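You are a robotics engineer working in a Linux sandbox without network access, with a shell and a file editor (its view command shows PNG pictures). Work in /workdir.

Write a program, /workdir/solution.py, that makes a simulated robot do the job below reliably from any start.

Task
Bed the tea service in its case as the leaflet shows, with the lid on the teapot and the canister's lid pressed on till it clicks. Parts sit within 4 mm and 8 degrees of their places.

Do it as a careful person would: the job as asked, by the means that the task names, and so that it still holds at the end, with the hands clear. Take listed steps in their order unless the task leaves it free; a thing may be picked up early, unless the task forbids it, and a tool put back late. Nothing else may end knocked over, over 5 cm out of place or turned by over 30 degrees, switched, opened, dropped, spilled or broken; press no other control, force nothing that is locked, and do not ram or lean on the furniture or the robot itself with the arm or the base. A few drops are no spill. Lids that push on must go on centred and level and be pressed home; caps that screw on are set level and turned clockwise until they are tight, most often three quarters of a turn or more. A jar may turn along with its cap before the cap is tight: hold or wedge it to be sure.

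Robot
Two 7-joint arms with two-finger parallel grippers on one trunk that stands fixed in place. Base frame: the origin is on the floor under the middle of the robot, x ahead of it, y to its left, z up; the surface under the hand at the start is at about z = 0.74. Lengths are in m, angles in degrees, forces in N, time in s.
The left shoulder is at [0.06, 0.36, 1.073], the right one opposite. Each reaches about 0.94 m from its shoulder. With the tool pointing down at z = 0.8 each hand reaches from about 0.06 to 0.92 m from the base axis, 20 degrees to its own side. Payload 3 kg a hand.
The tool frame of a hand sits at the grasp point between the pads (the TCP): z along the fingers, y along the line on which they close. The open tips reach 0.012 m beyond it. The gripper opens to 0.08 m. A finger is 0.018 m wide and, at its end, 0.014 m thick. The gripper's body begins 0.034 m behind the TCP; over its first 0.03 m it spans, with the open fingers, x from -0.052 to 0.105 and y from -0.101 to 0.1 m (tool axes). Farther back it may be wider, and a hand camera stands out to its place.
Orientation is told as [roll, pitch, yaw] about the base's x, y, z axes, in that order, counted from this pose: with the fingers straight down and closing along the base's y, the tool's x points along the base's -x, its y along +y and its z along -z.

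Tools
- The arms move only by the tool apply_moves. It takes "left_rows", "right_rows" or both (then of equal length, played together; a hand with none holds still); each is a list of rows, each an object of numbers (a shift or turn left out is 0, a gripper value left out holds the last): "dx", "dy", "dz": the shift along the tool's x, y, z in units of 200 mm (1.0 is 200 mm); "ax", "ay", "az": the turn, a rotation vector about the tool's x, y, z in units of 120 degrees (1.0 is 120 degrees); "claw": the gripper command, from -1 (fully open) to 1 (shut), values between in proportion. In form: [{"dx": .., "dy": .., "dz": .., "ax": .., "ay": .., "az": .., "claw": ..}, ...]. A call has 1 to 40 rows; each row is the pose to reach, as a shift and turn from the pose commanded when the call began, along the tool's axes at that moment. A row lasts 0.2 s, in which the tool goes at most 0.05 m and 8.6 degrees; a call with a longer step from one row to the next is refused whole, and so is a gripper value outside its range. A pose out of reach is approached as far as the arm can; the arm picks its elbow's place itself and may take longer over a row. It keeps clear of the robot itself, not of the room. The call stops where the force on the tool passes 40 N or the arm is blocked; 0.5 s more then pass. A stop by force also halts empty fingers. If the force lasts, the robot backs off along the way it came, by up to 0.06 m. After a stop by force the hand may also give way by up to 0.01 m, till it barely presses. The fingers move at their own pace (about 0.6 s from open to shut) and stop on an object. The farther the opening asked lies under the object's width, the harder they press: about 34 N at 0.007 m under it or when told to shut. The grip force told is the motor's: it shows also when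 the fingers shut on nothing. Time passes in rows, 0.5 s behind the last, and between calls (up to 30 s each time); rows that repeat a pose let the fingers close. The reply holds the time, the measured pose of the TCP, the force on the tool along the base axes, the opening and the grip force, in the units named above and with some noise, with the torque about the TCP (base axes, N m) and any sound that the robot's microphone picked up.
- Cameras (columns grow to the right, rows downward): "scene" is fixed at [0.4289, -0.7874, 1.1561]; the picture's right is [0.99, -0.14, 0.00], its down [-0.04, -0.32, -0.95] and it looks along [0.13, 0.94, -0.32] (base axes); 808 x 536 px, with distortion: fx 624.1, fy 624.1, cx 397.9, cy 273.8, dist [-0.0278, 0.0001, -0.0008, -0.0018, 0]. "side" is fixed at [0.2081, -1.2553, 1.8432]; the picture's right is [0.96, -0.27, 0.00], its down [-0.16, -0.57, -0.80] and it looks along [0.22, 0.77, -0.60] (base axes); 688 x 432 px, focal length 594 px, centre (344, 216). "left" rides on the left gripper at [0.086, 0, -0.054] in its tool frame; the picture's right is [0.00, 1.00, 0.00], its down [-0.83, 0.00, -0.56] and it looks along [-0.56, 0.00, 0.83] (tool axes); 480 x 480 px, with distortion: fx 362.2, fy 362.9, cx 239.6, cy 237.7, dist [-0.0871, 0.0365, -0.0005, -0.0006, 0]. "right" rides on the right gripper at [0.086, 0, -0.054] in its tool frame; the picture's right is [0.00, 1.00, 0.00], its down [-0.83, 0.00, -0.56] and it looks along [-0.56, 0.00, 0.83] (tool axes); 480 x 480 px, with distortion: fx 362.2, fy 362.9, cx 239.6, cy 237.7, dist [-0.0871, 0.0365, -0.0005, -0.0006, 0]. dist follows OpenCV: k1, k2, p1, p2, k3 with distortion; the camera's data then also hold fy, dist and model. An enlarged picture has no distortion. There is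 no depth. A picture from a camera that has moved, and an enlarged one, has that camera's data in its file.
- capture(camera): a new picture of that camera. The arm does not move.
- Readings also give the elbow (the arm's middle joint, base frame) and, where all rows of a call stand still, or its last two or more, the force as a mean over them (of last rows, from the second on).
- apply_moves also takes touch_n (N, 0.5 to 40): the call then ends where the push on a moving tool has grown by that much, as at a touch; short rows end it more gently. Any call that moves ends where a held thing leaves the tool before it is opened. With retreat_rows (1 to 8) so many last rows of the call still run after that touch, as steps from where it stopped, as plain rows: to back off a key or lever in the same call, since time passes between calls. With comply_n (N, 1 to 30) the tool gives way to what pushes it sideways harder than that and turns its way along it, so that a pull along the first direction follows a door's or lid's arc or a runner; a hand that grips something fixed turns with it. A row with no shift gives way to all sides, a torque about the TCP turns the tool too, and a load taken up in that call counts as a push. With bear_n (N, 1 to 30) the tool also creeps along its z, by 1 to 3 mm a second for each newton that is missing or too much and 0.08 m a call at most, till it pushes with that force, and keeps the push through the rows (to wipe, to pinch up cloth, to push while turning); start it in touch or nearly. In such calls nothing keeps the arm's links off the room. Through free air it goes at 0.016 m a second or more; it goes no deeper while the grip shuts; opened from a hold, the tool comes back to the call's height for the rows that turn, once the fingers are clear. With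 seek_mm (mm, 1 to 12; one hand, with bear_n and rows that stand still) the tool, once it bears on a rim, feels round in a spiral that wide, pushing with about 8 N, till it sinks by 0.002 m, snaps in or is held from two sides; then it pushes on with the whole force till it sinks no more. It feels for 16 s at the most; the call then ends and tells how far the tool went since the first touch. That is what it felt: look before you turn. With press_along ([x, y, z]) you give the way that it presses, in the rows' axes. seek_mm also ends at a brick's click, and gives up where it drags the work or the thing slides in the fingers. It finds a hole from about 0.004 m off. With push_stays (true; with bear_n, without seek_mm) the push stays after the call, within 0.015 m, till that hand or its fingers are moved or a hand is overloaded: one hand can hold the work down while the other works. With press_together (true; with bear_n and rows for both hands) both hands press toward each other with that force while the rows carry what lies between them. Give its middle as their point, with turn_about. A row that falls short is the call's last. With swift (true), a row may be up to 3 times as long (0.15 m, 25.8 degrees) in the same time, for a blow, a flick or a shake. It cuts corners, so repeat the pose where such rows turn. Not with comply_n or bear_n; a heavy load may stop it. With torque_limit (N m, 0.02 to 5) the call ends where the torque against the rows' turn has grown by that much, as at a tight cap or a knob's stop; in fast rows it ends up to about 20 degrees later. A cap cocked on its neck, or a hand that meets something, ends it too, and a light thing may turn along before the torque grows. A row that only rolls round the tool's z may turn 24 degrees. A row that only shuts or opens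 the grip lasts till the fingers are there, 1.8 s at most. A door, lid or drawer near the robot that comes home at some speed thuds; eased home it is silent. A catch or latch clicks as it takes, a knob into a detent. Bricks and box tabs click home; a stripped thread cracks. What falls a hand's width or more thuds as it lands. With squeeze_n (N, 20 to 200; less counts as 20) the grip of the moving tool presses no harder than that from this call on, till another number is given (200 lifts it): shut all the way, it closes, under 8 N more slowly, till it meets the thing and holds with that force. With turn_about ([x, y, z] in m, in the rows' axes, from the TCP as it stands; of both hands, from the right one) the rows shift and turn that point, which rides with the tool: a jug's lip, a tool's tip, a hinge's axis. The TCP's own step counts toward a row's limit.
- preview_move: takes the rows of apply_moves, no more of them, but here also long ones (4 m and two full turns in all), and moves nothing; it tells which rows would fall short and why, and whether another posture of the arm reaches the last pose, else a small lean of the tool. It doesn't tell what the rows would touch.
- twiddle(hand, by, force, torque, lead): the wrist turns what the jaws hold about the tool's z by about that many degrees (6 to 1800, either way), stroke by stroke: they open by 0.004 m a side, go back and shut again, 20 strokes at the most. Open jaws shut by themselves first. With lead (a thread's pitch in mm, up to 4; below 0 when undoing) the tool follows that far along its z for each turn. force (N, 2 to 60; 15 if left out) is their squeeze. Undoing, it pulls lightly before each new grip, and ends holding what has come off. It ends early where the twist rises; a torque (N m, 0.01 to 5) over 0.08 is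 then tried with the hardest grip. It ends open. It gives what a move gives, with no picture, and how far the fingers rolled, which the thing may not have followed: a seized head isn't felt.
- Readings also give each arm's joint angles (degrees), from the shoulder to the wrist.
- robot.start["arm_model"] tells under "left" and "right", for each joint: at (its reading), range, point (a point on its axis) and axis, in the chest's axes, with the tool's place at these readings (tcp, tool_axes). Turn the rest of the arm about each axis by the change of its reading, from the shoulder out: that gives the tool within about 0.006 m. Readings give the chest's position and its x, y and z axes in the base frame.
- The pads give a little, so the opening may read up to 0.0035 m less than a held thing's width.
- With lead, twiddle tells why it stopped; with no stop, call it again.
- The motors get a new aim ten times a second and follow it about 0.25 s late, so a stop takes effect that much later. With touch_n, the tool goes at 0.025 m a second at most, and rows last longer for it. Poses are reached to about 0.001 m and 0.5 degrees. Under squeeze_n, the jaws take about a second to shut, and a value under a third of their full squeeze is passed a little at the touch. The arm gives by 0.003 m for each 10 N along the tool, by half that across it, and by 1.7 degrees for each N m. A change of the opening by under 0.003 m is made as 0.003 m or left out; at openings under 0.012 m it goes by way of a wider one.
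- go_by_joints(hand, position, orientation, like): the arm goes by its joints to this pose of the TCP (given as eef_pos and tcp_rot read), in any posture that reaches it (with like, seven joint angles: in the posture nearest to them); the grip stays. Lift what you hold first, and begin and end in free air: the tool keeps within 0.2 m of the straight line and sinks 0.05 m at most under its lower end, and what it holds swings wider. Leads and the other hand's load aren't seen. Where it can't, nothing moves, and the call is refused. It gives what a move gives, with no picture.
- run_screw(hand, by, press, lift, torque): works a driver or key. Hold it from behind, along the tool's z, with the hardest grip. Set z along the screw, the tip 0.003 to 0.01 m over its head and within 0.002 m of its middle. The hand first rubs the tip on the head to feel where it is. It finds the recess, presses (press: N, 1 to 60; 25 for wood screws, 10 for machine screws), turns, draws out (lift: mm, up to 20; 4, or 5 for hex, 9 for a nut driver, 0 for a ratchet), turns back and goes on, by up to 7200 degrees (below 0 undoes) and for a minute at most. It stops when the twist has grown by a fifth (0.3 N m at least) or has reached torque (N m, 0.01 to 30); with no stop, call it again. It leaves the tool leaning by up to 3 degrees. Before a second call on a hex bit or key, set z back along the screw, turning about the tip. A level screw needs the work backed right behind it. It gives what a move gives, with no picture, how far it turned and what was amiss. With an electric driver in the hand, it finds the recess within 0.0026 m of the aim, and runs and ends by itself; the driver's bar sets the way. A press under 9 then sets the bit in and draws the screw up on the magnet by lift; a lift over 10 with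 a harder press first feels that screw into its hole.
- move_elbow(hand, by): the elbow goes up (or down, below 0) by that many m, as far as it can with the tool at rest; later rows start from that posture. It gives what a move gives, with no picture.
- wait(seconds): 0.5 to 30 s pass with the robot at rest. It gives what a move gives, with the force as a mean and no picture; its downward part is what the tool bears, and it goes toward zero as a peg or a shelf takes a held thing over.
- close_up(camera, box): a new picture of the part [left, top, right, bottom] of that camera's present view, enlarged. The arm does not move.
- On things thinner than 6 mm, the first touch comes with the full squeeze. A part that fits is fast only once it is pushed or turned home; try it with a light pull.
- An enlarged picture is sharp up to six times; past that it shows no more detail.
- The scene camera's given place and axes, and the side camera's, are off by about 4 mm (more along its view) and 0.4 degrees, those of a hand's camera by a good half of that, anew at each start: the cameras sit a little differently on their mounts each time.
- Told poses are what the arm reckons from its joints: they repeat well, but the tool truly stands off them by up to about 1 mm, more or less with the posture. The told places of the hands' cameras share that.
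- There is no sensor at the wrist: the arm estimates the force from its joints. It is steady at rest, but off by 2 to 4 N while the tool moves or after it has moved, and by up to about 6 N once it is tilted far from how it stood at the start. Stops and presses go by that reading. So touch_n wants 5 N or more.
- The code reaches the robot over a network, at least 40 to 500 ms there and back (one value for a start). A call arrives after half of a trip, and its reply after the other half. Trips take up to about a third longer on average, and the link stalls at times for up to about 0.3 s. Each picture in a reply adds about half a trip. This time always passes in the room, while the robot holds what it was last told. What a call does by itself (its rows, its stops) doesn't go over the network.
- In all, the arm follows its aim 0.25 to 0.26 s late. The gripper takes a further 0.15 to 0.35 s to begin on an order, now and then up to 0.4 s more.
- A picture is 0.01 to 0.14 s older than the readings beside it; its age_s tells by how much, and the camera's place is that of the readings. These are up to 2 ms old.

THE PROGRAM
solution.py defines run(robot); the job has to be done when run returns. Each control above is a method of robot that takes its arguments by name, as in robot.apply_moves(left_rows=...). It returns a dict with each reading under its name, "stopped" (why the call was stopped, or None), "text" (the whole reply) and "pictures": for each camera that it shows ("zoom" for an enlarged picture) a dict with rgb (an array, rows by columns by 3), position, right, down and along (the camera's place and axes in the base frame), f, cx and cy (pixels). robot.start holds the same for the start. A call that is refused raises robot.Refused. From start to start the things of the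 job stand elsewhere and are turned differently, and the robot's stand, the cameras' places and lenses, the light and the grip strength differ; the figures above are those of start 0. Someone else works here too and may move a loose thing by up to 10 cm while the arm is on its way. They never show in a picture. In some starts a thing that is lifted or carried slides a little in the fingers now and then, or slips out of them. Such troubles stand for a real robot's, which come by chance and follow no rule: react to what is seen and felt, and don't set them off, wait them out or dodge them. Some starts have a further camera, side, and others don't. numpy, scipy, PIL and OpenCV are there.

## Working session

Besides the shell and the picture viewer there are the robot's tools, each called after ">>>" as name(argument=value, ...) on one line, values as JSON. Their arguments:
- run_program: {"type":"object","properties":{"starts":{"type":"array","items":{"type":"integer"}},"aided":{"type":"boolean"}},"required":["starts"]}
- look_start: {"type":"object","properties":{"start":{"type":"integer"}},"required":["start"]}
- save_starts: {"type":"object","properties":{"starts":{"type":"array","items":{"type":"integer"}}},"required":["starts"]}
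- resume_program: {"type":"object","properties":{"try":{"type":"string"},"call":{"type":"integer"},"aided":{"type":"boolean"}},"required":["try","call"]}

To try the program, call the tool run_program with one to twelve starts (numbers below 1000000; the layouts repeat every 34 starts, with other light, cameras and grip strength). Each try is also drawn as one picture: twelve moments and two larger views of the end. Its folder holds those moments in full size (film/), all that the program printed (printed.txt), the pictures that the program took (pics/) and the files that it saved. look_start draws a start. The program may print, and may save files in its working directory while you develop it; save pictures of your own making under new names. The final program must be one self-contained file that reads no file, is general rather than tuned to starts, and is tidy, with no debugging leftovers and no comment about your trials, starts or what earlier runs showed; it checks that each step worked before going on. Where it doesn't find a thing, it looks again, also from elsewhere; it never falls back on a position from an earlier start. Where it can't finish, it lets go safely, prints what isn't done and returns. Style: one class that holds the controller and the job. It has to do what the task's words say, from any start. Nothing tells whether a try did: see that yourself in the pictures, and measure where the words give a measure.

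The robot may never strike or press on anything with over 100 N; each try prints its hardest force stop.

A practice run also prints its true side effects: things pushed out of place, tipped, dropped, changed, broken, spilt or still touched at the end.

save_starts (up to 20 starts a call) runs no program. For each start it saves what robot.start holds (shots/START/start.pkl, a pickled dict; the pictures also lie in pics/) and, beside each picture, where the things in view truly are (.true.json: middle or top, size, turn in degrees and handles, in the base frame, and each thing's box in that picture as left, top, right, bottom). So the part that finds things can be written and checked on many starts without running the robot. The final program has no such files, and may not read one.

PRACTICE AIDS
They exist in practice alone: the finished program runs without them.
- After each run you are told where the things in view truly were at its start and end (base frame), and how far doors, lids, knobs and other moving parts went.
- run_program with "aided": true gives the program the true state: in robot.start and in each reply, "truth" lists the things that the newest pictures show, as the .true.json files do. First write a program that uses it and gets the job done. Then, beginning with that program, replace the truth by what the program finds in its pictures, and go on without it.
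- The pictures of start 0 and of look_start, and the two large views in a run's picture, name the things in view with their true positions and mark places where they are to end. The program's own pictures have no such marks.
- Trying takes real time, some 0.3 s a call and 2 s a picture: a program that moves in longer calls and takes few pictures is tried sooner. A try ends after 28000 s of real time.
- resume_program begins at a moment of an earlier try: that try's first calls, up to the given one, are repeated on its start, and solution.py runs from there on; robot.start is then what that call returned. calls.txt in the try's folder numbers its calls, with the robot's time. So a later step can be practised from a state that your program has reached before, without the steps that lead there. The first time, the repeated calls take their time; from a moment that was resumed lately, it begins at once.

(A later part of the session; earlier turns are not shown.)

View /workdir/view/m.png

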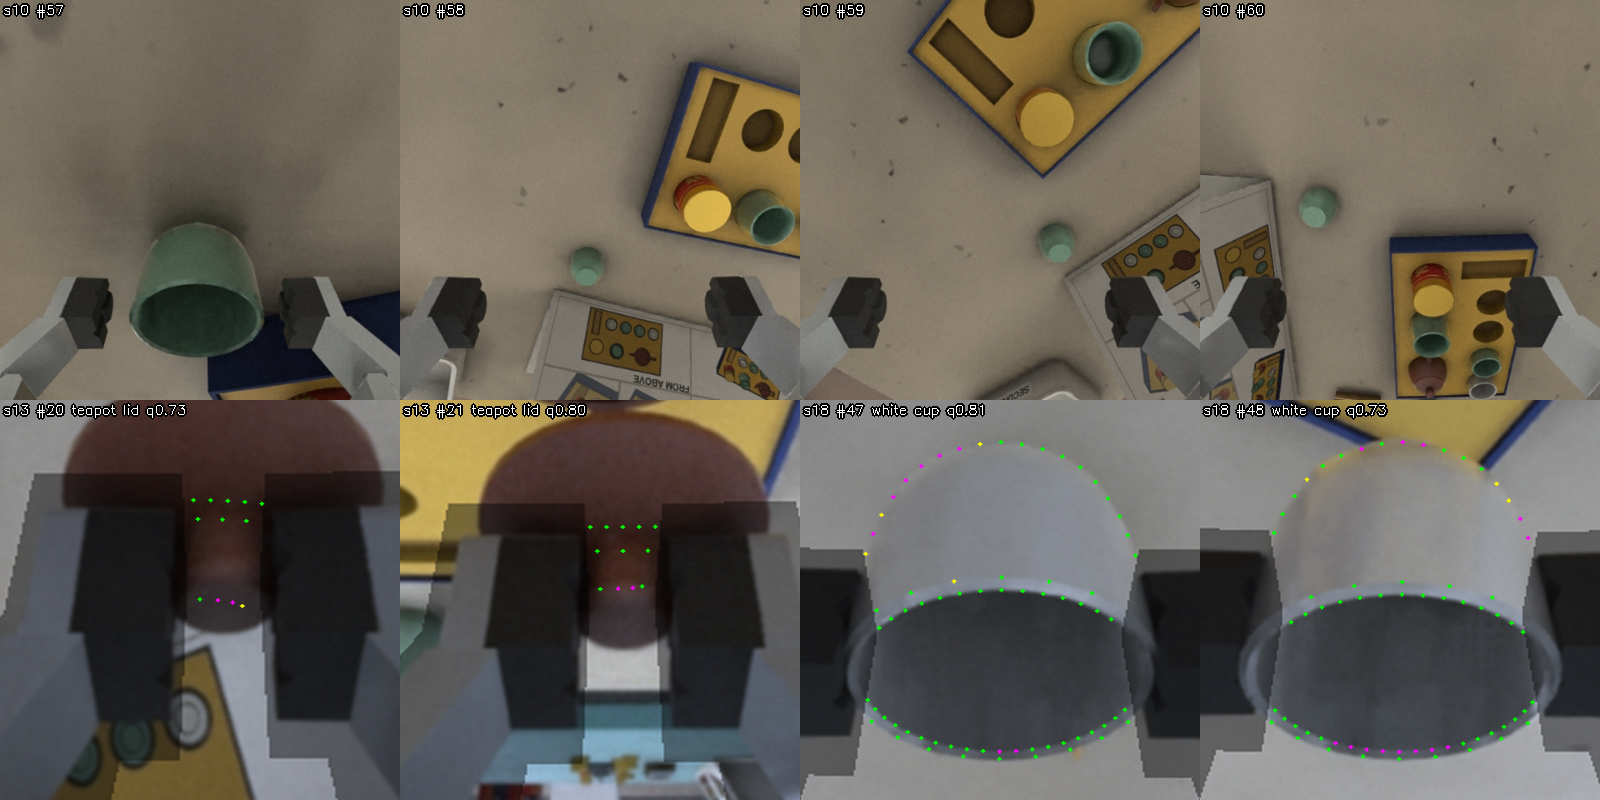

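```bash
cd /workdir && wc -l src/* && cat src/10_models.py src/20_vision.py
```

```text
  268 src/10_models.py
  227 src/20_vision.py
  115 src/30_finding.py
  113 src/40_hands.py
  580 src/50_job.py
 1303 total
"""Beds a tea service in its case, in the order and arrangement that the leaflet shows.

The hand cameras find the case and the parts by colour and by fitting their known
shapes to the edges in the picture. Each part is measured again before it is gripped,
in the fingers just above its place, and after it has been let go.

Poses are 4 x 4 matrices in the base frame; lengths are in m and angles in degrees.
A part's own frame lies in the middle of its foot, with z up.
"""
import itertools
import math
from types import SimpleNamespace as Record

import cv2
import numpy as np
from scipy.optimize import least_squares
from scipy.spatial.transform import Rotation

MM = 0.001
TABLE = 0.74
UP = np.array([0.0, 0.0, 1.0])


# ---------------------------------------------------------------- poses

def pose(position=(0, 0, 0), axes=np.eye(3)):
    matrix = np.eye(4)
    matrix[:3, :3], matrix[:3, 3] = axes, position
    return matrix


def turn(vector):
    return Rotation.from_rotvec(np.array(vector, float), degrees=True).as_matrix()


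def upright(x, y, z, yaw=0.0):
    return pose((x, y, z), turn(yaw * UP))


def shifted(matrix, shift):
    return pose(matrix[:3, 3] + shift, matrix[:3, :3])


def place(matrix, points):
    """Points given in the frame of a pose, told in the base frame."""
    return np.asarray(points) @ matrix[:3, :3].T + matrix[:3, 3]


def inverse(matrix):
    return np.linalg.inv(matrix)


def yaw_of(matrix):
    return math.degrees(math.atan2(matrix[1, 0] - matrix[0, 1], matrix[0, 0] + matrix[1, 1]))


def tilt_of(matrix):
    return math.degrees(math.acos(np.clip(matrix[2, 2], -1, 1)))


def angle_between(a, b):
    return math.degrees(Rotation.from_matrix(a[:3, :3].T @ b[:3, :3]).magnitude())


def between(a, b, share):
    """The pose that lies this share of the way from a to b."""
    rotation = Rotation.from_matrix(b[:3, :3] @ a[:3, :3].T).as_rotvec(degrees=True)
    return pose(a[:3, 3] + (b - a)[:3, 3] * share, turn(rotation * share) @ a[:3, :3])


def apart(a, b):
    """The level distance between two poses."""
    return float(np.linalg.norm(a[:2, 3] - b[:2, 3]))


def wrap(angle, period=360):
    return (angle + period / 2) % period - period / 2


def unit(vectors):
    return vectors / (np.linalg.norm(vectors, axis=-1, keepdims=True) + 1e-12)


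# ---------------------------------------------------------------- shapes (given in mm)

# The change of colour on crossing an edge outward, where the table's colour is grey.
# EITHER stands for any change.
BRIGHTER = np.array([1.0, 1.0, 1.0]) / 3
DARKER = -BRIGHTER
OFF_RED = np.array([-1.0, 1.3, -0.3])
EITHER = np.zeros(3)


def circle(radius, z, count=48, middle=(0, 0)):
    angles = np.linspace(0, 2 * np.pi, count, endpoint=False)
    return np.c_[middle[0] + radius * np.cos(angles), middle[1] + radius * np.sin(angles),
                 np.full(count, z)]


def lathe(profile):
    return np.vstack([circle(radius, z) for radius, z in profile]) * MM


def block(xs, ys, zs):
    return np.array(list(itertools.product(xs, ys, zs)), float) * MM


def edge(points, outward, along, contrast, facing=UP):
    """Points on an edge that shows to a camera on the side that it is facing."""
    columns = np.asarray(points) * MM, outward, along, contrast, facing
    return np.hstack([np.broadcast_to(c, (len(points), 3)) for c in columns])


def ring(radius, z, contrast, count=48, middle=(0, 0), slope=0):
    """A round edge on a face that slopes outward by this many degrees."""
    radial, sin, cos = circle(1, 0, count), math.sin(math.radians(slope)), math.cos(math.radians(slope))
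    return edge(circle(radius, z, count, middle), cos * radial - sin * UP, np.cross(UP, radial),
                contrast, sin * radial + cos * UP)


def line(start, end, outward, contrast, count, facing=UP):
    start, end = np.array(start, float), np.array(end, float)
    points = start + np.linspace(0.1, 0.9, count)[:, None] * (end - start)
    return edge(points, outward, unit(end - start), contrast, facing)


def tube(path):
    """A bent tube in the plane y = 0, from (x, z, radius) along its middle."""
    path = np.array(path, float)
    fine = np.linspace(0, len(path) - 1, 3 * len(path))
    x, z, radius = (np.interp(fine, np.arange(len(path)), c) * MM for c in path.T)
    return np.c_[x, 0 * x, z], radius


def shape(solid, edges, colour, outline=None, **facts):
    """What the program knows of a thing.

    solid: points round its body; colour and tint: its colour, and the share of it that has it;
    outline: the contrast along its silhouette, up to the height belly; grip: the TCP's height
    over its foot; width: across the grip; headings: those that the hand may have on it;
    period: of its turn, 0 if it is round; columns: (x, y, radius, top) that cover it;
    sunk: the height up to which it is hidden.
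    """
    radius, top = np.linalg.norm(solid[:, :2], axis=1).max(), solid[:, 2].max()
    facts = {"tubes": [], "period": 0, "headings": range(0, 360, 15), "tint": 0.75,
             "belly": math.inf, "sunk": -1, "columns": np.array([(0, 0, radius, top)]), **facts}
    return Record(solid=solid, edges=np.vstack(edges), colour=colour, outline=outline,
                  radius=radius, height=top, **facts)


def teapot():
    body = lathe([(18, 0), (23.5, 4), (27.7, 10), (29, 16), (29.5, 21), (28.7, 27), (26.8, 33),
                  (23.2, 38.5), (18.8, 42.4)])
    spout = tube([(28, 21, 4.4), (37, 24.5, 4), (42, 34, 3.4), (48.5, 40, 2.7)])
    handle = tube([(-26, 32.5, 3), (-41, 34, 3), (-46, 31, 3), (-48.5, 24.5, 3), (-47, 19, 3),
                   (-43, 15.5, 3), (-28, 10.5, 3)])
    return shape(body, [ring(17.4, 42.4, BRIGHTER)], "red", OFF_RED, tubes=[spout, handle],
                 grip=30 * MM, width=57.4 * MM, period=360,
                 headings=(0, 20, 40, 140, 160, 180, 200, 220, 320, 340),
                 columns=np.array([(0, 0, 29, 43), (-40, 0, 12, 38), (40, 0, 12, 43)]) * MM)


def teapot_lid():
    edges = [ring(20, 8.4, DARKER, slope=80), ring(5.5, 13.3, EITHER, 16, slope=80),
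             ring(5.8, 22.4, EITHER, 16)]
    return shape(lathe([(20, 6.3), (20, 8.4), (6.3, 22), (5, 23)]), edges, "red", EITHER,
                 belly=9.5 * MM, grip=25.5 * MM, width=12.6 * MM,
                 columns=np.array([(0, 0, 20, 12), (0, 0, 7, 23)]) * MM)


def pitcher():
    body = lathe([(17.4, 0), (22.5, 4), (24.7, 12), (25.2, 20), (25, 29), (23.5, 56.5)])
    edges = [ring(22.2, 57.4, BRIGHTER, slope=50), ring(23.5, 56.5, EITHER, 24)]
    return shape(body, edges, "green", EITHER, belly=30 * MM, grip=42 * MM, width=48.5 * MM)


def canister():
    body = lathe([(23.2, 0), (24.1, 1), (24.1, 42.2), (20.5, 50.5), (19, 52)])
    edges = [ring(20.5, 50.5, EITHER)] + [
        ring(24.1, z, side * OFF_RED, 24, slope=90)
        for z, side in ((39.1, 1), (37.7, -1), (6.9, 1), (5.1, -1))]
    return shape(body, edges, "red", OFF_RED, belly=42.3 * MM, tint=0.3, grip=42 * MM,
                 width=48 * MM)


def canister_lid():
    return shape(lathe([(23.9, 0), (23.9, 12), (23.1, 13)]), [ring(23.9, 12, DARKER, slope=80)],
                 "yellow", EITHER, grip=14.5 * MM, width=48.6 * MM)


def cup(colour):
    body = lathe([(12.9, 0), (18.5, 7), (20.4, 13), (21.2, 19), (21.5, 35.1)])
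    return shape(body, [ring(19.2, 35.1, BRIGHTER), ring(21.5, 35.1, EITHER, 24)], colour, EITHER,
                 belly=30 * MM, grip=34 * MM, width=42.5 * MM)


def scoop():
    arc = np.radians(np.linspace(-104, 104, 15))
    radial = np.c_[np.sin(arc), 0 * arc, -np.cos(arc)]
    body = np.vstack([(0, y, 13) + 13 * radial for y in (-40, 40)]) * MM
    edges = []
    for side in (-1, 1):
        across, end, low = (side, 0, 0), (0, side, 0), radial[3:-3]
        edges += [line((side * x, -40, 16.3), (side * x, 40, 16.3), across, contrast, 14)
                  for x, contrast in ((9, BRIGHTER), (12.3, EITHER))]
        edges += [line((x - 1.25, side * 40, 16.3), (x + 1.25, side * 40, 16.3), end, EITHER, 3)
                  for x in (-10.7, 10.7)]
        edges += [edge((0, side * 40, 12.8) + 9.7 * low, end, np.cross(low, end), EITHER, -low)]
    return shape(body, edges, "yellow", grip=20.5 * MM, width=26 * MM, period=180,
                 headings=(90, 270),
                 columns=np.array([(0, y, 16, 16) for y in range(-30, 31, 15)]) * MM)


SHAPES = {"teapot": teapot(), "teapot lid": teapot_lid(), "pitcher": pitcher(),
          "canister": canister(), "canister lid": canister_lid(), "white cup": cup("white"),
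          "green cup": cup("green"), "scoop": scoop()}

# The case: x along its long side, the teapot's spout toward +x.
FOAM, WALL = 30, 32.5
POCKETS = [(-72, 40, 30), (25, 40, 26), (100, 40, 25),
           (-108, -45, 22), (-53, -45, 22), (2, -45, 22), (57, -45, 22)]


def case():
    edges = [ring(r, FOAM, BRIGHTER, 32, (x, y)) for x, y, r in POCKETS]
    edges[0] = edges[0][np.abs(edges[0][:, 4]) > 0.3]
    for side in (-1, 1):
        x, y = np.array([(side, 0, 0), (0, side, 0)])
        edges += [
            line((-126, 40 + side * 4.9, FOAM), (-102, 40 + side * 4.9, FOAM), y, BRIGHTER, 6),
            line((112 + side * 14, -81, FOAM), (112 + side * 14, 1, FOAM), x, BRIGHTER, 16),
            line((98, side * 41 - 40, FOAM), (126, side * 41 - 40, FOAM), y, BRIGHTER, 6)]
        for z, way in ((FOAM, -1), (WALL, 1)):
            edges += [line((side * 142, -90, z), (side * 142, 90, z), x, DARKER, 16, way * x),
                      line((-150, side * 87, z), (150, side * 87, z), y, DARKER, 24, way * y)]
    x, y = np.mgrid[-160:161:4, -104:105:4].reshape(2, -1)
    foam = (np.abs(x) < 142) & (np.abs(y) < 87) & ((np.abs(x - 112) > 14) | (np.abs(y + 40) > 41))
    for pocket_x, pocket_y, radius in POCKETS:
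        foam &= np.hypot(x - pocket_x, y - pocket_y) > radius
    return shape(block((-145, 145), (-90, 90), (0, WALL)), edges, "foam", grip=FOAM * MM,
                 period=360, marks=np.c_[x, y, 0 * x + FOAM] * MM, marked=foam)


def leaflet():
    """A sloping sheet, x along its foot, with two yellow drawings in its lowest row."""
    x, run = np.mgrid[-204:205:4, 6:93:17].reshape(2, -1)
    drawn = (run > 15) & (run < 80) & (np.abs(np.abs(x - 3) - 98) < 55)
    return Record(solid=block((-210, 210), (0, 195), (0,)).tolist()
                  + block((-210, 210), (150,), (265,)).tolist(), colour="gold",
                  marks=np.c_[x, run * 0.5, run * 0.866] * MM, marked=drawn)


CASE, LEAFLET = case(), leaflet()

# The leaflet's steps: the part, its seat in the case (x, y, z of the foot), what it goes on.
STEPS = [
    ("teapot", (-72, 40, 12), None),
    ("teapot lid", (-72, 40, 49.5), "teapot"),
    ("pitcher", (25, 40, 12), None),
    ("canister", (100, 40, 12), None),
    ("canister lid", (100, 40, 56), "canister"),
    ("white cup", (-108, -45, 12), None),
    ("green cup", (-53, -45, 12), None),
    ("green cup", (2, -45, 12), None),
    ("white cup", (57, -45, 12), None),
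    ("scoop", (112, -40, 23), None),
]


# ---------------------------------------------------------------- pictures

def table_colour(pictures):
    """The table's colour for one camera: the commonest tint of its wide pictures."""
    pixels = np.vstack([cv2.blur(p["rgb"], (5, 5))[:320:4, ::4].reshape(-1, 3)
                        for p in pictures]) + 4.0
    tints = np.log(pixels[:, [0, 2]] / pixels[:, [1]])
    near = np.abs(tints - (0.07, -0.14)).max(axis=1) < 0.25
    for limit in (0.06, 0.03):
        near = np.abs(tints - np.median(tints[near], axis=0)).max(axis=1) < limit
    red, blue = np.exp(np.median(tints[near], axis=0))
    return np.array([red, 1.0, blue], np.float32)


def make_view(picture, white, mount=np.eye(4)):
    """A picture balanced on the table's colour; mount corrects the camera's told pose."""
    u, _, v = np.linalg.svd(np.c_[picture["right"], picture["down"], picture["along"]])
    told = pose(picture["position"], u @ v)
    rgb = cv2.GaussianBlur((picture["rgb"].astype(np.float32) + 4) / white, (0, 0), 0.7)
    return Record(rgb=rgb, told=told, camera=told @ mount,
                  focal=np.array([picture["f"], picture.get("fy", picture["f"])]),
                  middle=np.array([picture["cx"], picture["cy"]]),
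                  dist=np.array(picture.get("dist", np.zeros(5)), float),
                  hidden=np.zeros(rgb.shape[:2], np.uint8))


def project(view, points, camera=None):
    local = place(inverse(view.camera if camera is None else camera), points)
    x, y = (np.clip(local[..., i] / np.maximum(local[..., 2], MM), -2, 2) for i in (0, 1))
    k1, k2, p1, p2, k3 = view.dist
    r = x * x + y * y
    gain = 1 + r * (k1 + r * (k2 + r * k3))
    bent = (x * gain + 2 * p1 * x * y + p2 * (r + 2 * x * x),
            y * gain + 2 * p2 * x * y + p1 * (r + 2 * y * y))
    return np.stack(bent, axis=-1) * view.focal + view.middle


def point_at(view, pixel, z):
    """Where the ray through a pixel meets the height z."""
    plain = ((np.array(pixel, float) - view.middle) / view.focal).reshape(1, 1, 2)
    ray = view.camera[:3, :3] @ np.r_[cv2.undistortPoints(plain, np.eye(3), view.dist)[0, 0], 1]
    return view.camera[:3, 3] + ray * (z - view.camera[2, 3]) / min(ray[2], -0.05)


def scale_at(view, point):
    """Pixels to a metre at this point."""
    return view.focal[0] / max(place(inverse(view.camera), point)[2], 0.03)


def sample(image, pixels):
    pixels = pixels.astype(np.float32)
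    return cv2.remap(image, pixels[..., 0], pixels[..., 1], cv2.INTER_LINEAR,
                     borderMode=cv2.BORDER_REPLICATE)


def shows(view, pixels):
    """Which of these pixels are in the picture and not hidden."""
    size = np.array(view.hidden.shape[::-1])
    index = np.clip(np.round(pixels), 0, size - 1).astype(int)
    inside = ((pixels >= 3) & (pixels <= size - 4)).all(axis=-1)
    return inside & (view.hidden[index[..., 1], index[..., 0]] == 0)


def silhouette(view, solids, margin=0):
    mask = np.zeros_like(view.hidden)
    for points in solids:
        hull = cv2.convexHull(np.round(project(view, points)).astype(np.int32))
        cv2.fillConvexPoly(mask, hull, 1)
    return cv2.dilate(mask, np.ones((2 * margin + 1,) * 2, np.uint8))


def without(view, solids):
    """The same view with these bodies masked out."""
    return Record(**{**vars(view), "hidden": view.hidden | silhouette(view, solids, 3)})


def solids_of(kind, at):
    """The convex bodies that make up a part."""
    limbs = [(middle[:, None] + block(*[(-4, 4)] * 3)).reshape(-1, 3) for middle, _ in kind.tubes]
    return [place(at, body) for body in [kind.solid] + limbs]


def bodies(parts):
    return [body for part in parts for body in solids_of(part.kind, part.pose)]


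def colours(view):
    """Masks of the colours that the things are told apart by."""
    if not hasattr(view, "colours"):
        log = np.log(cv2.GaussianBlur(view.rgb, (0, 0), 1.0))
        red, blue = log[..., 0] - log[..., 1], log[..., 2] - log[..., 1]
        reddish = red + 0.3 * blue > 0.16
        level = cv2.dilate(log[..., 1], np.ones((3, 3), np.uint8))
        yellow = (blue < -0.2) & ~reddish
        bright = np.percentile(level[yellow], 70) - 0.45 if yellow.any() else 0
        view.colours = {"red": reddish, "green": (red < -0.11) & (blue < 0.1), "yellow": yellow,
                        "white": (blue > 0.04) & (blue < 0.25) & (red > -0.14) & (red < 0.02),
                        "gold": blue < -0.4,
                        "foam": yellow & (blue < -0.45) & (log[..., 1] > bright)}
    return view.colours


# ---------------------------------------------------------------- fitting shapes to edges

def outline_edges(view, kind, at):
    """Edge points along the silhouette of a part, in the part's frame."""
    pixels = project(view, place(at, kind.solid)).astype(np.float32)
    corners = cv2.convexHull(pixels, returnPoints=False)[:, 0]
    corners = np.r_[corners, corners[0]]
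    run = np.r_[0, np.cumsum(np.linalg.norm(np.diff(pixels[corners], axis=0), axis=1))]
    spots = (np.arange(48) + 0.5) / 48 * run[-1]
    points, ahead, behind = (
        np.c_[tuple(np.interp(spots + step, run, c) for c in kind.solid[corners].T)]
        for step in (0, run[-1] / 200, -run[-1] / 200))
    eye = place(inverse(at), view.camera[:3, 3])
    along = unit(ahead - behind)
    outward = unit(np.cross(along, eye - points))
    outward *= np.sign(np.sum(outward * (points - kind.solid.mean(axis=0)), axis=1))[:, None]
    found = [edge(points / MM, outward, along, kind.outline, eye - points)[points[:, 2] < kind.belly]]
    for (middle, radius), side in itertools.product(kind.tubes, (-1, 1)):
        along = unit(np.gradient(middle, axis=0))
        outward = side * unit(np.cross(along, eye - middle))
        points = middle + outward * radius[:, None]
        free = [cv2.pointPolygonTest(pixels[corners], tuple(map(float, p)), True) < -1.5
                for p in project(view, place(at, points))]
        found.append(edge(points / MM, outward, along, kind.outline, eye - points)[free])
    return np.vstack(found)


def edges_in_view(view, kind, at):
    """The edge points that should show: their pixels, normals and contrasts."""
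    edges = kind.edges
    if kind.outline is not None:
        edges = np.vstack([edges, outline_edges(view, kind, at)])
    points, outward, along, contrast, facing = np.split(edges, 5, axis=1)
    sight = unit(place(inverse(at), view.camera[:3, 3]) - points)
    pixels, beside, ahead = project(view, place(at, [points, points + outward * 0.1 * MM,
                                                     points + along * 0.1 * MM]))
    normal = unit((ahead - pixels)[:, ::-1] * (1, -1))
    normal *= np.sign(np.sum(normal * (beside - pixels), axis=1))[:, None]
    faced = (np.sum(sight * unit(facing), axis=1) > 0.15) & (points[:, 2] > kind.sunk)
    keep = faced & shows(view, pixels)
    return Record(points=points[keep], pixels=pixels[keep], normal=normal[keep],
                  contrast=contrast[keep], share=keep.sum() / max(faced.sum(), 1))


def contrast_of(change, edges):
    """How much of the contrast that each edge point expects lies in these changes of colour."""
    either = 0.7 * np.linalg.norm(change - 0.4 * change.mean(axis=2, keepdims=True), axis=2)
    return np.where(edges.contrast.any(axis=1)[:, None],
                    np.einsum("psc,pc->ps", change, edges.contrast), either)


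def seek_edges(view, edges, span):
    """How far along its normal each edge point really lies, and how strong it is there."""
    steps = np.arange(-round(span) - 2, round(span) + 2.1, 0.5)
    tangent = edges.normal[:, None, ::-1] * (1, -1)
    pixels = edges.pixels[:, None] + steps[:, None] * edges.normal[:, None]
    rgb = sum(sample(view.rgb, pixels + side * tangent) for side in (-1, 0, 1))
    slope = contrast_of((rgb[:, 4:] - rgb[:, :-4]) / rgb.mean(axis=(1, 2))[:, None, None], edges)
    steps = steps[2:-2]
    peak = (slope[:, 1:-1] >= slope[:, 2:]) & (slope[:, 1:-1] >= slope[:, :-2])
    liking = peak * slope[:, 1:-1] / (1 + (steps[1:-1] / span) ** 2)
    best, rows = liking.argmax(axis=1) + 1, np.arange(len(slope))
    before, strength, after = (slope[rows, best + i] for i in (-1, 0, 1))
    between = 0.25 * (after - before) / np.maximum(2 * strength - before - after, 1e-6)
    return steps[best] + np.clip(between, -0.5, 0.5), strength * (liking.max(axis=1) > 0)


def nudged(at, change, axes, pivot):
    """A pose shifted (mm) and turned (degrees) along the given axes about a point."""
    about = pose(pivot + axes @ change[:3] * MM, turn(axes @ change[3:]))
    return about @ shifted(at, -pivot)


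def fit(view, kind, guess, spread, span=4 * MM, axes=np.eye(3)):
    """Fits a shape to the picture. spread tells how far the guess may be off in each of
    its six freedoms; quality is the share of the shape's edges that are then met."""
    pivot = place(guess, kind.grip * UP)
    scale = scale_at(view, pivot)
    change, at = np.zeros(6), guess
    fine = max(0.5 * MM * scale, 1.3)
    for reach in np.r_[np.geomspace(max(span * scale, 2 * fine), 2 * fine, 5), 2 * fine]:
        edges = edges_in_view(view, kind, at)
        if len(edges.points) < 12:
            return Record(pose=guess, quality=0.0, share=0.0, limbs=0.0)
        offset, strength = seek_edges(view, edges, reach)
        trust = np.clip(strength / 0.08, 0, 1) * (strength > 0.02)
        moved = project(view, [place(nudged(guess, change + 0.01 * step, axes, pivot), edges.points)
                               for step in np.eye(6)])
        slopes = np.sum((moved - edges.pixels) * edges.normal, axis=2).T / 0.01
        miss, noise = offset, max(reach / 3, 0.5 * fine)
        for loosely in (3, 1.5, 1, 1):
            weight = trust / (1 + (miss / (noise * loosely)) ** 2) ** 2 / (3 * noise) ** 2
            stiff = 1 / np.square(spread)
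            step = np.linalg.solve(slopes.T * weight @ slopes + np.diag(stiff),
                                   slopes.T @ (weight * offset) - stiff * change)
            miss = offset - slopes @ step
        change = change + step
        at = nudged(guess, change, axes, pivot)
    met = trust * (np.abs(miss) < fine)
    good = met > 0.5
    on_limb = np.linalg.norm(edges.points[:, :2], axis=1) > kind.radius + 2 * MM
    return Record(pose=at, quality=float(met.mean()), share=edges.share,
                  limbs=float(met[on_limb].sum() / max(on_limb.sum(), 15)),
                  points=edges.points[good], normal=edges.normal[good],
                  pixels=(edges.pixels + offset[:, None] * edges.normal)[good])


def slide(view, kind, guess, reach):
    """Slides a shape over the picture, level and within reach, to where it fits best."""
    edges = edges_in_view(view, kind, guess)
    if len(edges.points) < 12:
        return -1.0, guess
    top = place(guess, kind.solid.mean(axis=0))
    scale = scale_at(view, top)
    step = max(min(reach / 8, 1.2 * MM) * scale, 1.0)
    line_up = np.arange(-round(reach * scale / step), round(reach * scale / step) + 1) * step
    shifts = np.array(list(itertools.product(line_up, line_up)))
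    outer, inner = (sample(view.rgb, (edges.pixels + side * step * edges.normal)[:, None] + shifts)
                    for side in (1.2, -1.2))
    change = contrast_of((outer - inner) / (outer + inner).mean(axis=2, keepdims=True), edges)
    scores = np.clip(change / 0.08, -1, 1).mean(axis=0)
    found = point_at(view, project(view, top) + shifts[scores.argmax()], top[2])
    return float(scores.max()), shifted(guess, found - top)
```

```bash
cd /workdir && cat src/30_finding.py src/40_hands.py
```

```text
# ---------------------------------------------------------------- finding things

CELL = 4 * MM
MAP = np.mgrid[0.15:1.25:CELL, -0.65:0.75:CELL].transpose(1, 2, 0)


def top_map(views, colour, z):
    """The plane at height z from above: 1 where the colour shows, -1 where not, 0 if unseen."""
    total, seen = 0, 0
    for view in views:
        pixels = project(view, np.dstack([MAP, np.full(MAP.shape[:2], z)]))
        shown = shows(view, pixels)
        total = total + shown * (2 * sample(np.float32(colours(view)[colour]), pixels) - 1)
        seen = seen + shown
    return np.float32(total / np.maximum(seen, 1))


def search(views, kind, yaws):
    """Where on the table a large thing's pattern of colour fits best, and how well (to 1)."""
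    maps = {z: top_map(views, kind.colour, TABLE + z) for z in set(kind.marks[:, 2])}
    weights = np.where(kind.marked, 0.5 / kind.marked.sum(), -0.5 / (~kind.marked).sum())
    half = math.ceil(np.linalg.norm(kind.marks[:, :2], axis=1).max() / CELL)
    found = []
    for yaw in yaws:
        cells = np.round(place(upright(0, 0, 0, yaw), kind.marks)[:, :2] / CELL).astype(int) + half
        scores = 0
        for z, plane in maps.items():
            kernel, level = np.zeros((2 * half + 1,) * 2, np.float32), kind.marks[:, 2] == z
            np.add.at(kernel, tuple(cells[level].T), weights[level])
            scores = scores + cv2.filter2D(plane, -1, kernel, borderType=cv2.BORDER_CONSTANT)
        best = np.unravel_index(scores.argmax(), scores.shape)
        found.append((float(scores[best]), upright(*MAP[best], TABLE, yaw)))
    return max(found, key=lambda pair: pair[0])


def fit_standing(view, kind, guess, reach, yaws=(0,)):
    """Fits a part that stands within reach of a guess, turned from it by one of these yaws.
    With several, it is tried both ways round, and lead tells by how much its limbs fit better."""
    slid = [slide(view, kind, guess @ upright(0, 0, 0, yaw), reach) for yaw in yaws]
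    guess = max(slid, key=lambda pair: pair[0])[1]
    spread = (5, 5, 1.0, 0.5, 0.5, 8 if kind.period else 0.01)
    ways = (0, 180) if kind.tubes and len(yaws) > 1 else (0,)
    fits = sorted((fit(view, kind, guess @ upright(0, 0, 0, way), spread, 3 * MM) for way in ways),
                  key=lambda found: -found.limbs)
    found = fits[0]
    found.lead = found.limbs - fits[-1].limbs
    middle = place(found.pose, kind.height * UP)
    x, y, _ = point_at(view, project(view, middle), guess[2, 3] + kind.height)
    found.pose = upright(x, y, guess[2, 3], yaw_of(found.pose))
    return found


def likeness(view, kind, found):
    """How well a fitted part shows, by its edges and by its colour (to 1)."""
    inside = (silhouette(view, [place(found.pose, kind.solid)]) > 0) & (view.hidden == 0)
    coloured = (colours(view)[kind.colour] & inside).sum() / max(inside.sum(), 1)
    return found.quality * min(1, coloured / kind.tint) ** 2 * min(1, found.share / 0.8) ** 2


def spot_parts(view, names, z=TABLE):
    """The parts that stand at height z in this view, each with how well it fits."""
    parts = []
    for name in names:
        kind = SHAPES[name]
        mask = np.uint8(colours(view)[kind.colour] & (view.hidden == 0))
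        mask = cv2.morphologyEx(mask, cv2.MORPH_CLOSE, np.ones((5, 5), np.uint8))
        count, blobs, stats, middles = cv2.connectedComponentsWithStats(mask)
        for blob in range(1, count):
            x, y, height = point_at(view, middles[blob], z + 0.6 * kind.height)
            size = math.sqrt(stats[blob, cv2.CC_STAT_AREA]) / scale_at(view, (x, y, height))
            if not (12 * MM < size < 80 * MM and 0.15 < x < 1.05):
                continue
            yaws = range(0, min(kind.period, 180) or 1, 10)
            found = fit_standing(view, kind, upright(x, y, z), 22 * MM, yaws)
            explained = silhouette(view, solids_of(kind, found.pose), 2)[blobs == blob].mean()
            parts.append(Record(name=name, kind=kind, pose=found.pose,
                                score=likeness(view, kind, found) * explained))
    return parts


def fit_mount(sightings, case):
    """The camera's true place on its hand, and the case's, from fits in several views."""
    def poses(values):
        return (pose(values[:3] * MM, turn(values[3:6])),
                case @ upright(values[6] * MM, values[7] * MM, 0, values[8]))

    def misses(values):
        mount, at = poses(values)
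        return np.concatenate([values[:6] / (3, 3, 3, 0.3, 0.3, 0.3)] + [
            np.sum((project(view, place(at, found.points), view.told @ mount) - found.pixels)
                   * found.normal, axis=1) * math.sqrt(30 / len(found.points))
            for view, found in sightings])

    values = least_squares(misses, np.zeros(9), diff_step=None, method="lm").x
    return *poses(values), float(np.sqrt(np.sum(misses(values)[6:] ** 2) / 30 / len(sightings)))


def best_fit(fits):
    return max(fits, key=lambda found: found.quality)


def fit_held(view, kind, tool, inside):
    """Fits a part in the fingers, where it may have sunk, shifted or swung."""
    guess, axes, yaw = tool @ inside, tool[:3, :3], 2 if kind.period else 0.01
    found = best_fit(fit(view, kind, start, (2, 2, 1.2, 0.5, 1, yaw), 1.5 * MM, axes)
                     for start in (guess, slide(view, kind, guess, 3.5 * MM)[1]))
    if found.quality > 0.85:
        return found
    starts = [nudged(guess, np.array([0, 0, sunk, 0, swung, 0]), axes, place(tool, 4 * MM * UP))
              for sunk in (-3, 0, 3, 6, 10) for swung in (-20, -10, 0, 10, 20)]
    slid = best_fit(fit(view, kind, slide(view, kind, start, 7 * MM)[1], (2, 2, 2, 1, 5, yaw),
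                        1.5 * MM, axes) for start in starts)
    return slid if slid.quality > found.quality + 0.15 else found


# ---------------------------------------------------------------- the arms and hands

SIDES = {"left": 1, "right": -1}
DOWN = np.diag([-1.0, 1.0, -1.0])
EYE = np.array([86, 0, -54]) * MM
SIGHT = np.array([-0.5623, 0, 0.827])
TIP = 12.2 * MM
OPEN = 0.08
PITCHES = (0, 10, 20, 30, -8, -16, -24)


def fingers(tool, opening):
    """The convex bodies that make up the two fingers."""
    pieces = []
    for side in (-1, 1):
        y = side * opening / 2 / MM
        pieces += [block((-9.5, 9.5), (y, y + side * 15), (-9, 12.2)),
                   np.vstack([block((-10, 10), (y + side * 6, y + side * 15), (-6,)),
                              block((-11, 11), (y + side * 11, y + side * 28), (-30, -45))])]
    return [place(tool, body) for body in pieces]


def hand_points(opening):
    """Points on those faces of a hand that may meet things, in the tool's frame."""
    y = opening / 2 / MM
    half = np.vstack([block((-9, 0, 9), (y, y + 7, y + 14), (12.2,)),
                      block((-10, 0, 10), (y + 15,), (-6,)), block((-11, 0, 11), (y + 28,), (-30,)),
                      block((-20, 0, 20), range(0, 101, 10), (-34,)),
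                      block((-32, 32), range(0, 101, 20), (-60,)),
                      block((-52,), (0, 20), (-60, -110)), block((98,), (0, 13), (-46,)),
                      block((78,), (0, 13), (-58,)), block((114,), (0, 13), (-66,)),
                      circle(55, -130, 12) * MM, circle(55, -210, 12) * MM])
    return np.vstack([half, half * (1, -1, 1)])


def column_gap(points, columns):
    """The least distance from points to upright cylinders (x, y, radius, top)."""
    level = np.linalg.norm(points[:, None, :2] - columns[:, :2], axis=2) - columns[:, 2]
    return np.maximum(level, points[:, None, 2] - columns[:, 3]).min()


def tool_at(position, yaw, roll=0.0, pitch=0.0):
    """A tool pose whose camera looks along yaw; a pitch above 0 raises the camera."""
    return pose(position, turn(yaw * UP) @ turn((roll, pitch, 0)) @ DOWN)


def looking_at(point, distance, yaw, pitch):
    tool = tool_at(point, yaw, 0, pitch)
    return shifted(tool, -tool[:3, :3] @ (EYE + SIGHT * distance))


def shoulder(hand):
    return np.array([0.06, 0.36 * SIDES[hand], 1.073])


def to_polar(hand, tool):
    """Radius and bearing from the shoulder, height, the wrist's twist, roll and pitch."""
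    x, y, _ = tool[:3, 3] - shoulder(hand)
    bearing, axes = math.degrees(math.atan2(y, x)), tool[:3, :3] @ DOWN
    yaw = yaw_of(axes)
    roll, pitch, _ = Rotation.from_matrix(turn(-yaw * UP) @ axes).as_rotvec(degrees=True)
    twist = wrap(yaw - bearing + 45 * SIDES[hand])
    return np.array([math.hypot(x, y), bearing, tool[2, 3], twist, roll, pitch])


def from_polar(hand, values):
    radius, bearing, z, twist, roll, pitch = values
    x, y, _ = shoulder(hand) + turn(bearing * UP)[:, 0] * radius
    return tool_at((x, y, z), twist + bearing - 45 * SIDES[hand], roll, pitch)


def stretch(hand, tool):
    """The distance from the shoulder to the wrist."""
    back = -tool[:3, 2]
    flange = tool[:3, 3] + 0.207 * back - shoulder(hand)
    return float(np.linalg.norm(flange - 0.088 * unit(flange - back * (flange @ back))))


def reaches(hand, tool):
    return 0.225 < stretch(hand, tool) < 0.711 and abs(to_polar(hand, tool)[3]) < 150


def straight(start, end, step):
    """Poses along a straight line, no farther apart than a step or than 8 degrees."""
    length = np.linalg.norm((end - start)[:3, 3])
    count = math.ceil(max(length / step, angle_between(start, end) / 8, 1))
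    return [between(start, end, row / count) for row in range(1, count + 1)]


def swing(hand, start, end, step):
    """Poses along an arc about the shoulder, between two polar poses."""
    coarse = [from_polar(hand, values) for values in np.linspace(start, end, 9)]
    rows = max(max(np.linalg.norm(b[:3, 3] - a[:3, 3]) / step, angle_between(a, b) / 8)
               for a, b in zip(coarse, coarse[1:]))
    return [from_polar(hand, values)
            for values in np.linspace(start, end, math.ceil(8 * rows) + 1)[1:]]


def as_row(step):
    """A row of apply_moves from a pose in the tool's frame."""
    values = np.r_[step[:3, 3] / 0.2, Rotation.from_matrix(step[:3, :3]).as_rotvec(degrees=True) / 120]
    return dict(zip(("dx", "dy", "dz", "ax", "ay", "az"), values.tolist()))


def grips_of(kind):
    """The ways to hold a part: the tool's pose in the part's frame, and its lean."""
    rolls = (0, -6, 6, -11, 11) if kind.period else (0,)
    for heading, roll, pitch in itertools.product(kind.headings, rolls, PITCHES):
        grip = tool_at(kind.grip * UP, heading, roll, pitch)
        dip = -place(grip, block((-9, 9), (0,), (TIP / MM,)))[:, 2].min() + kind.grip - TIP
        yield shifted(grip, dip * UP), math.hypot(roll, max(pitch, -1.8 * pitch))
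```

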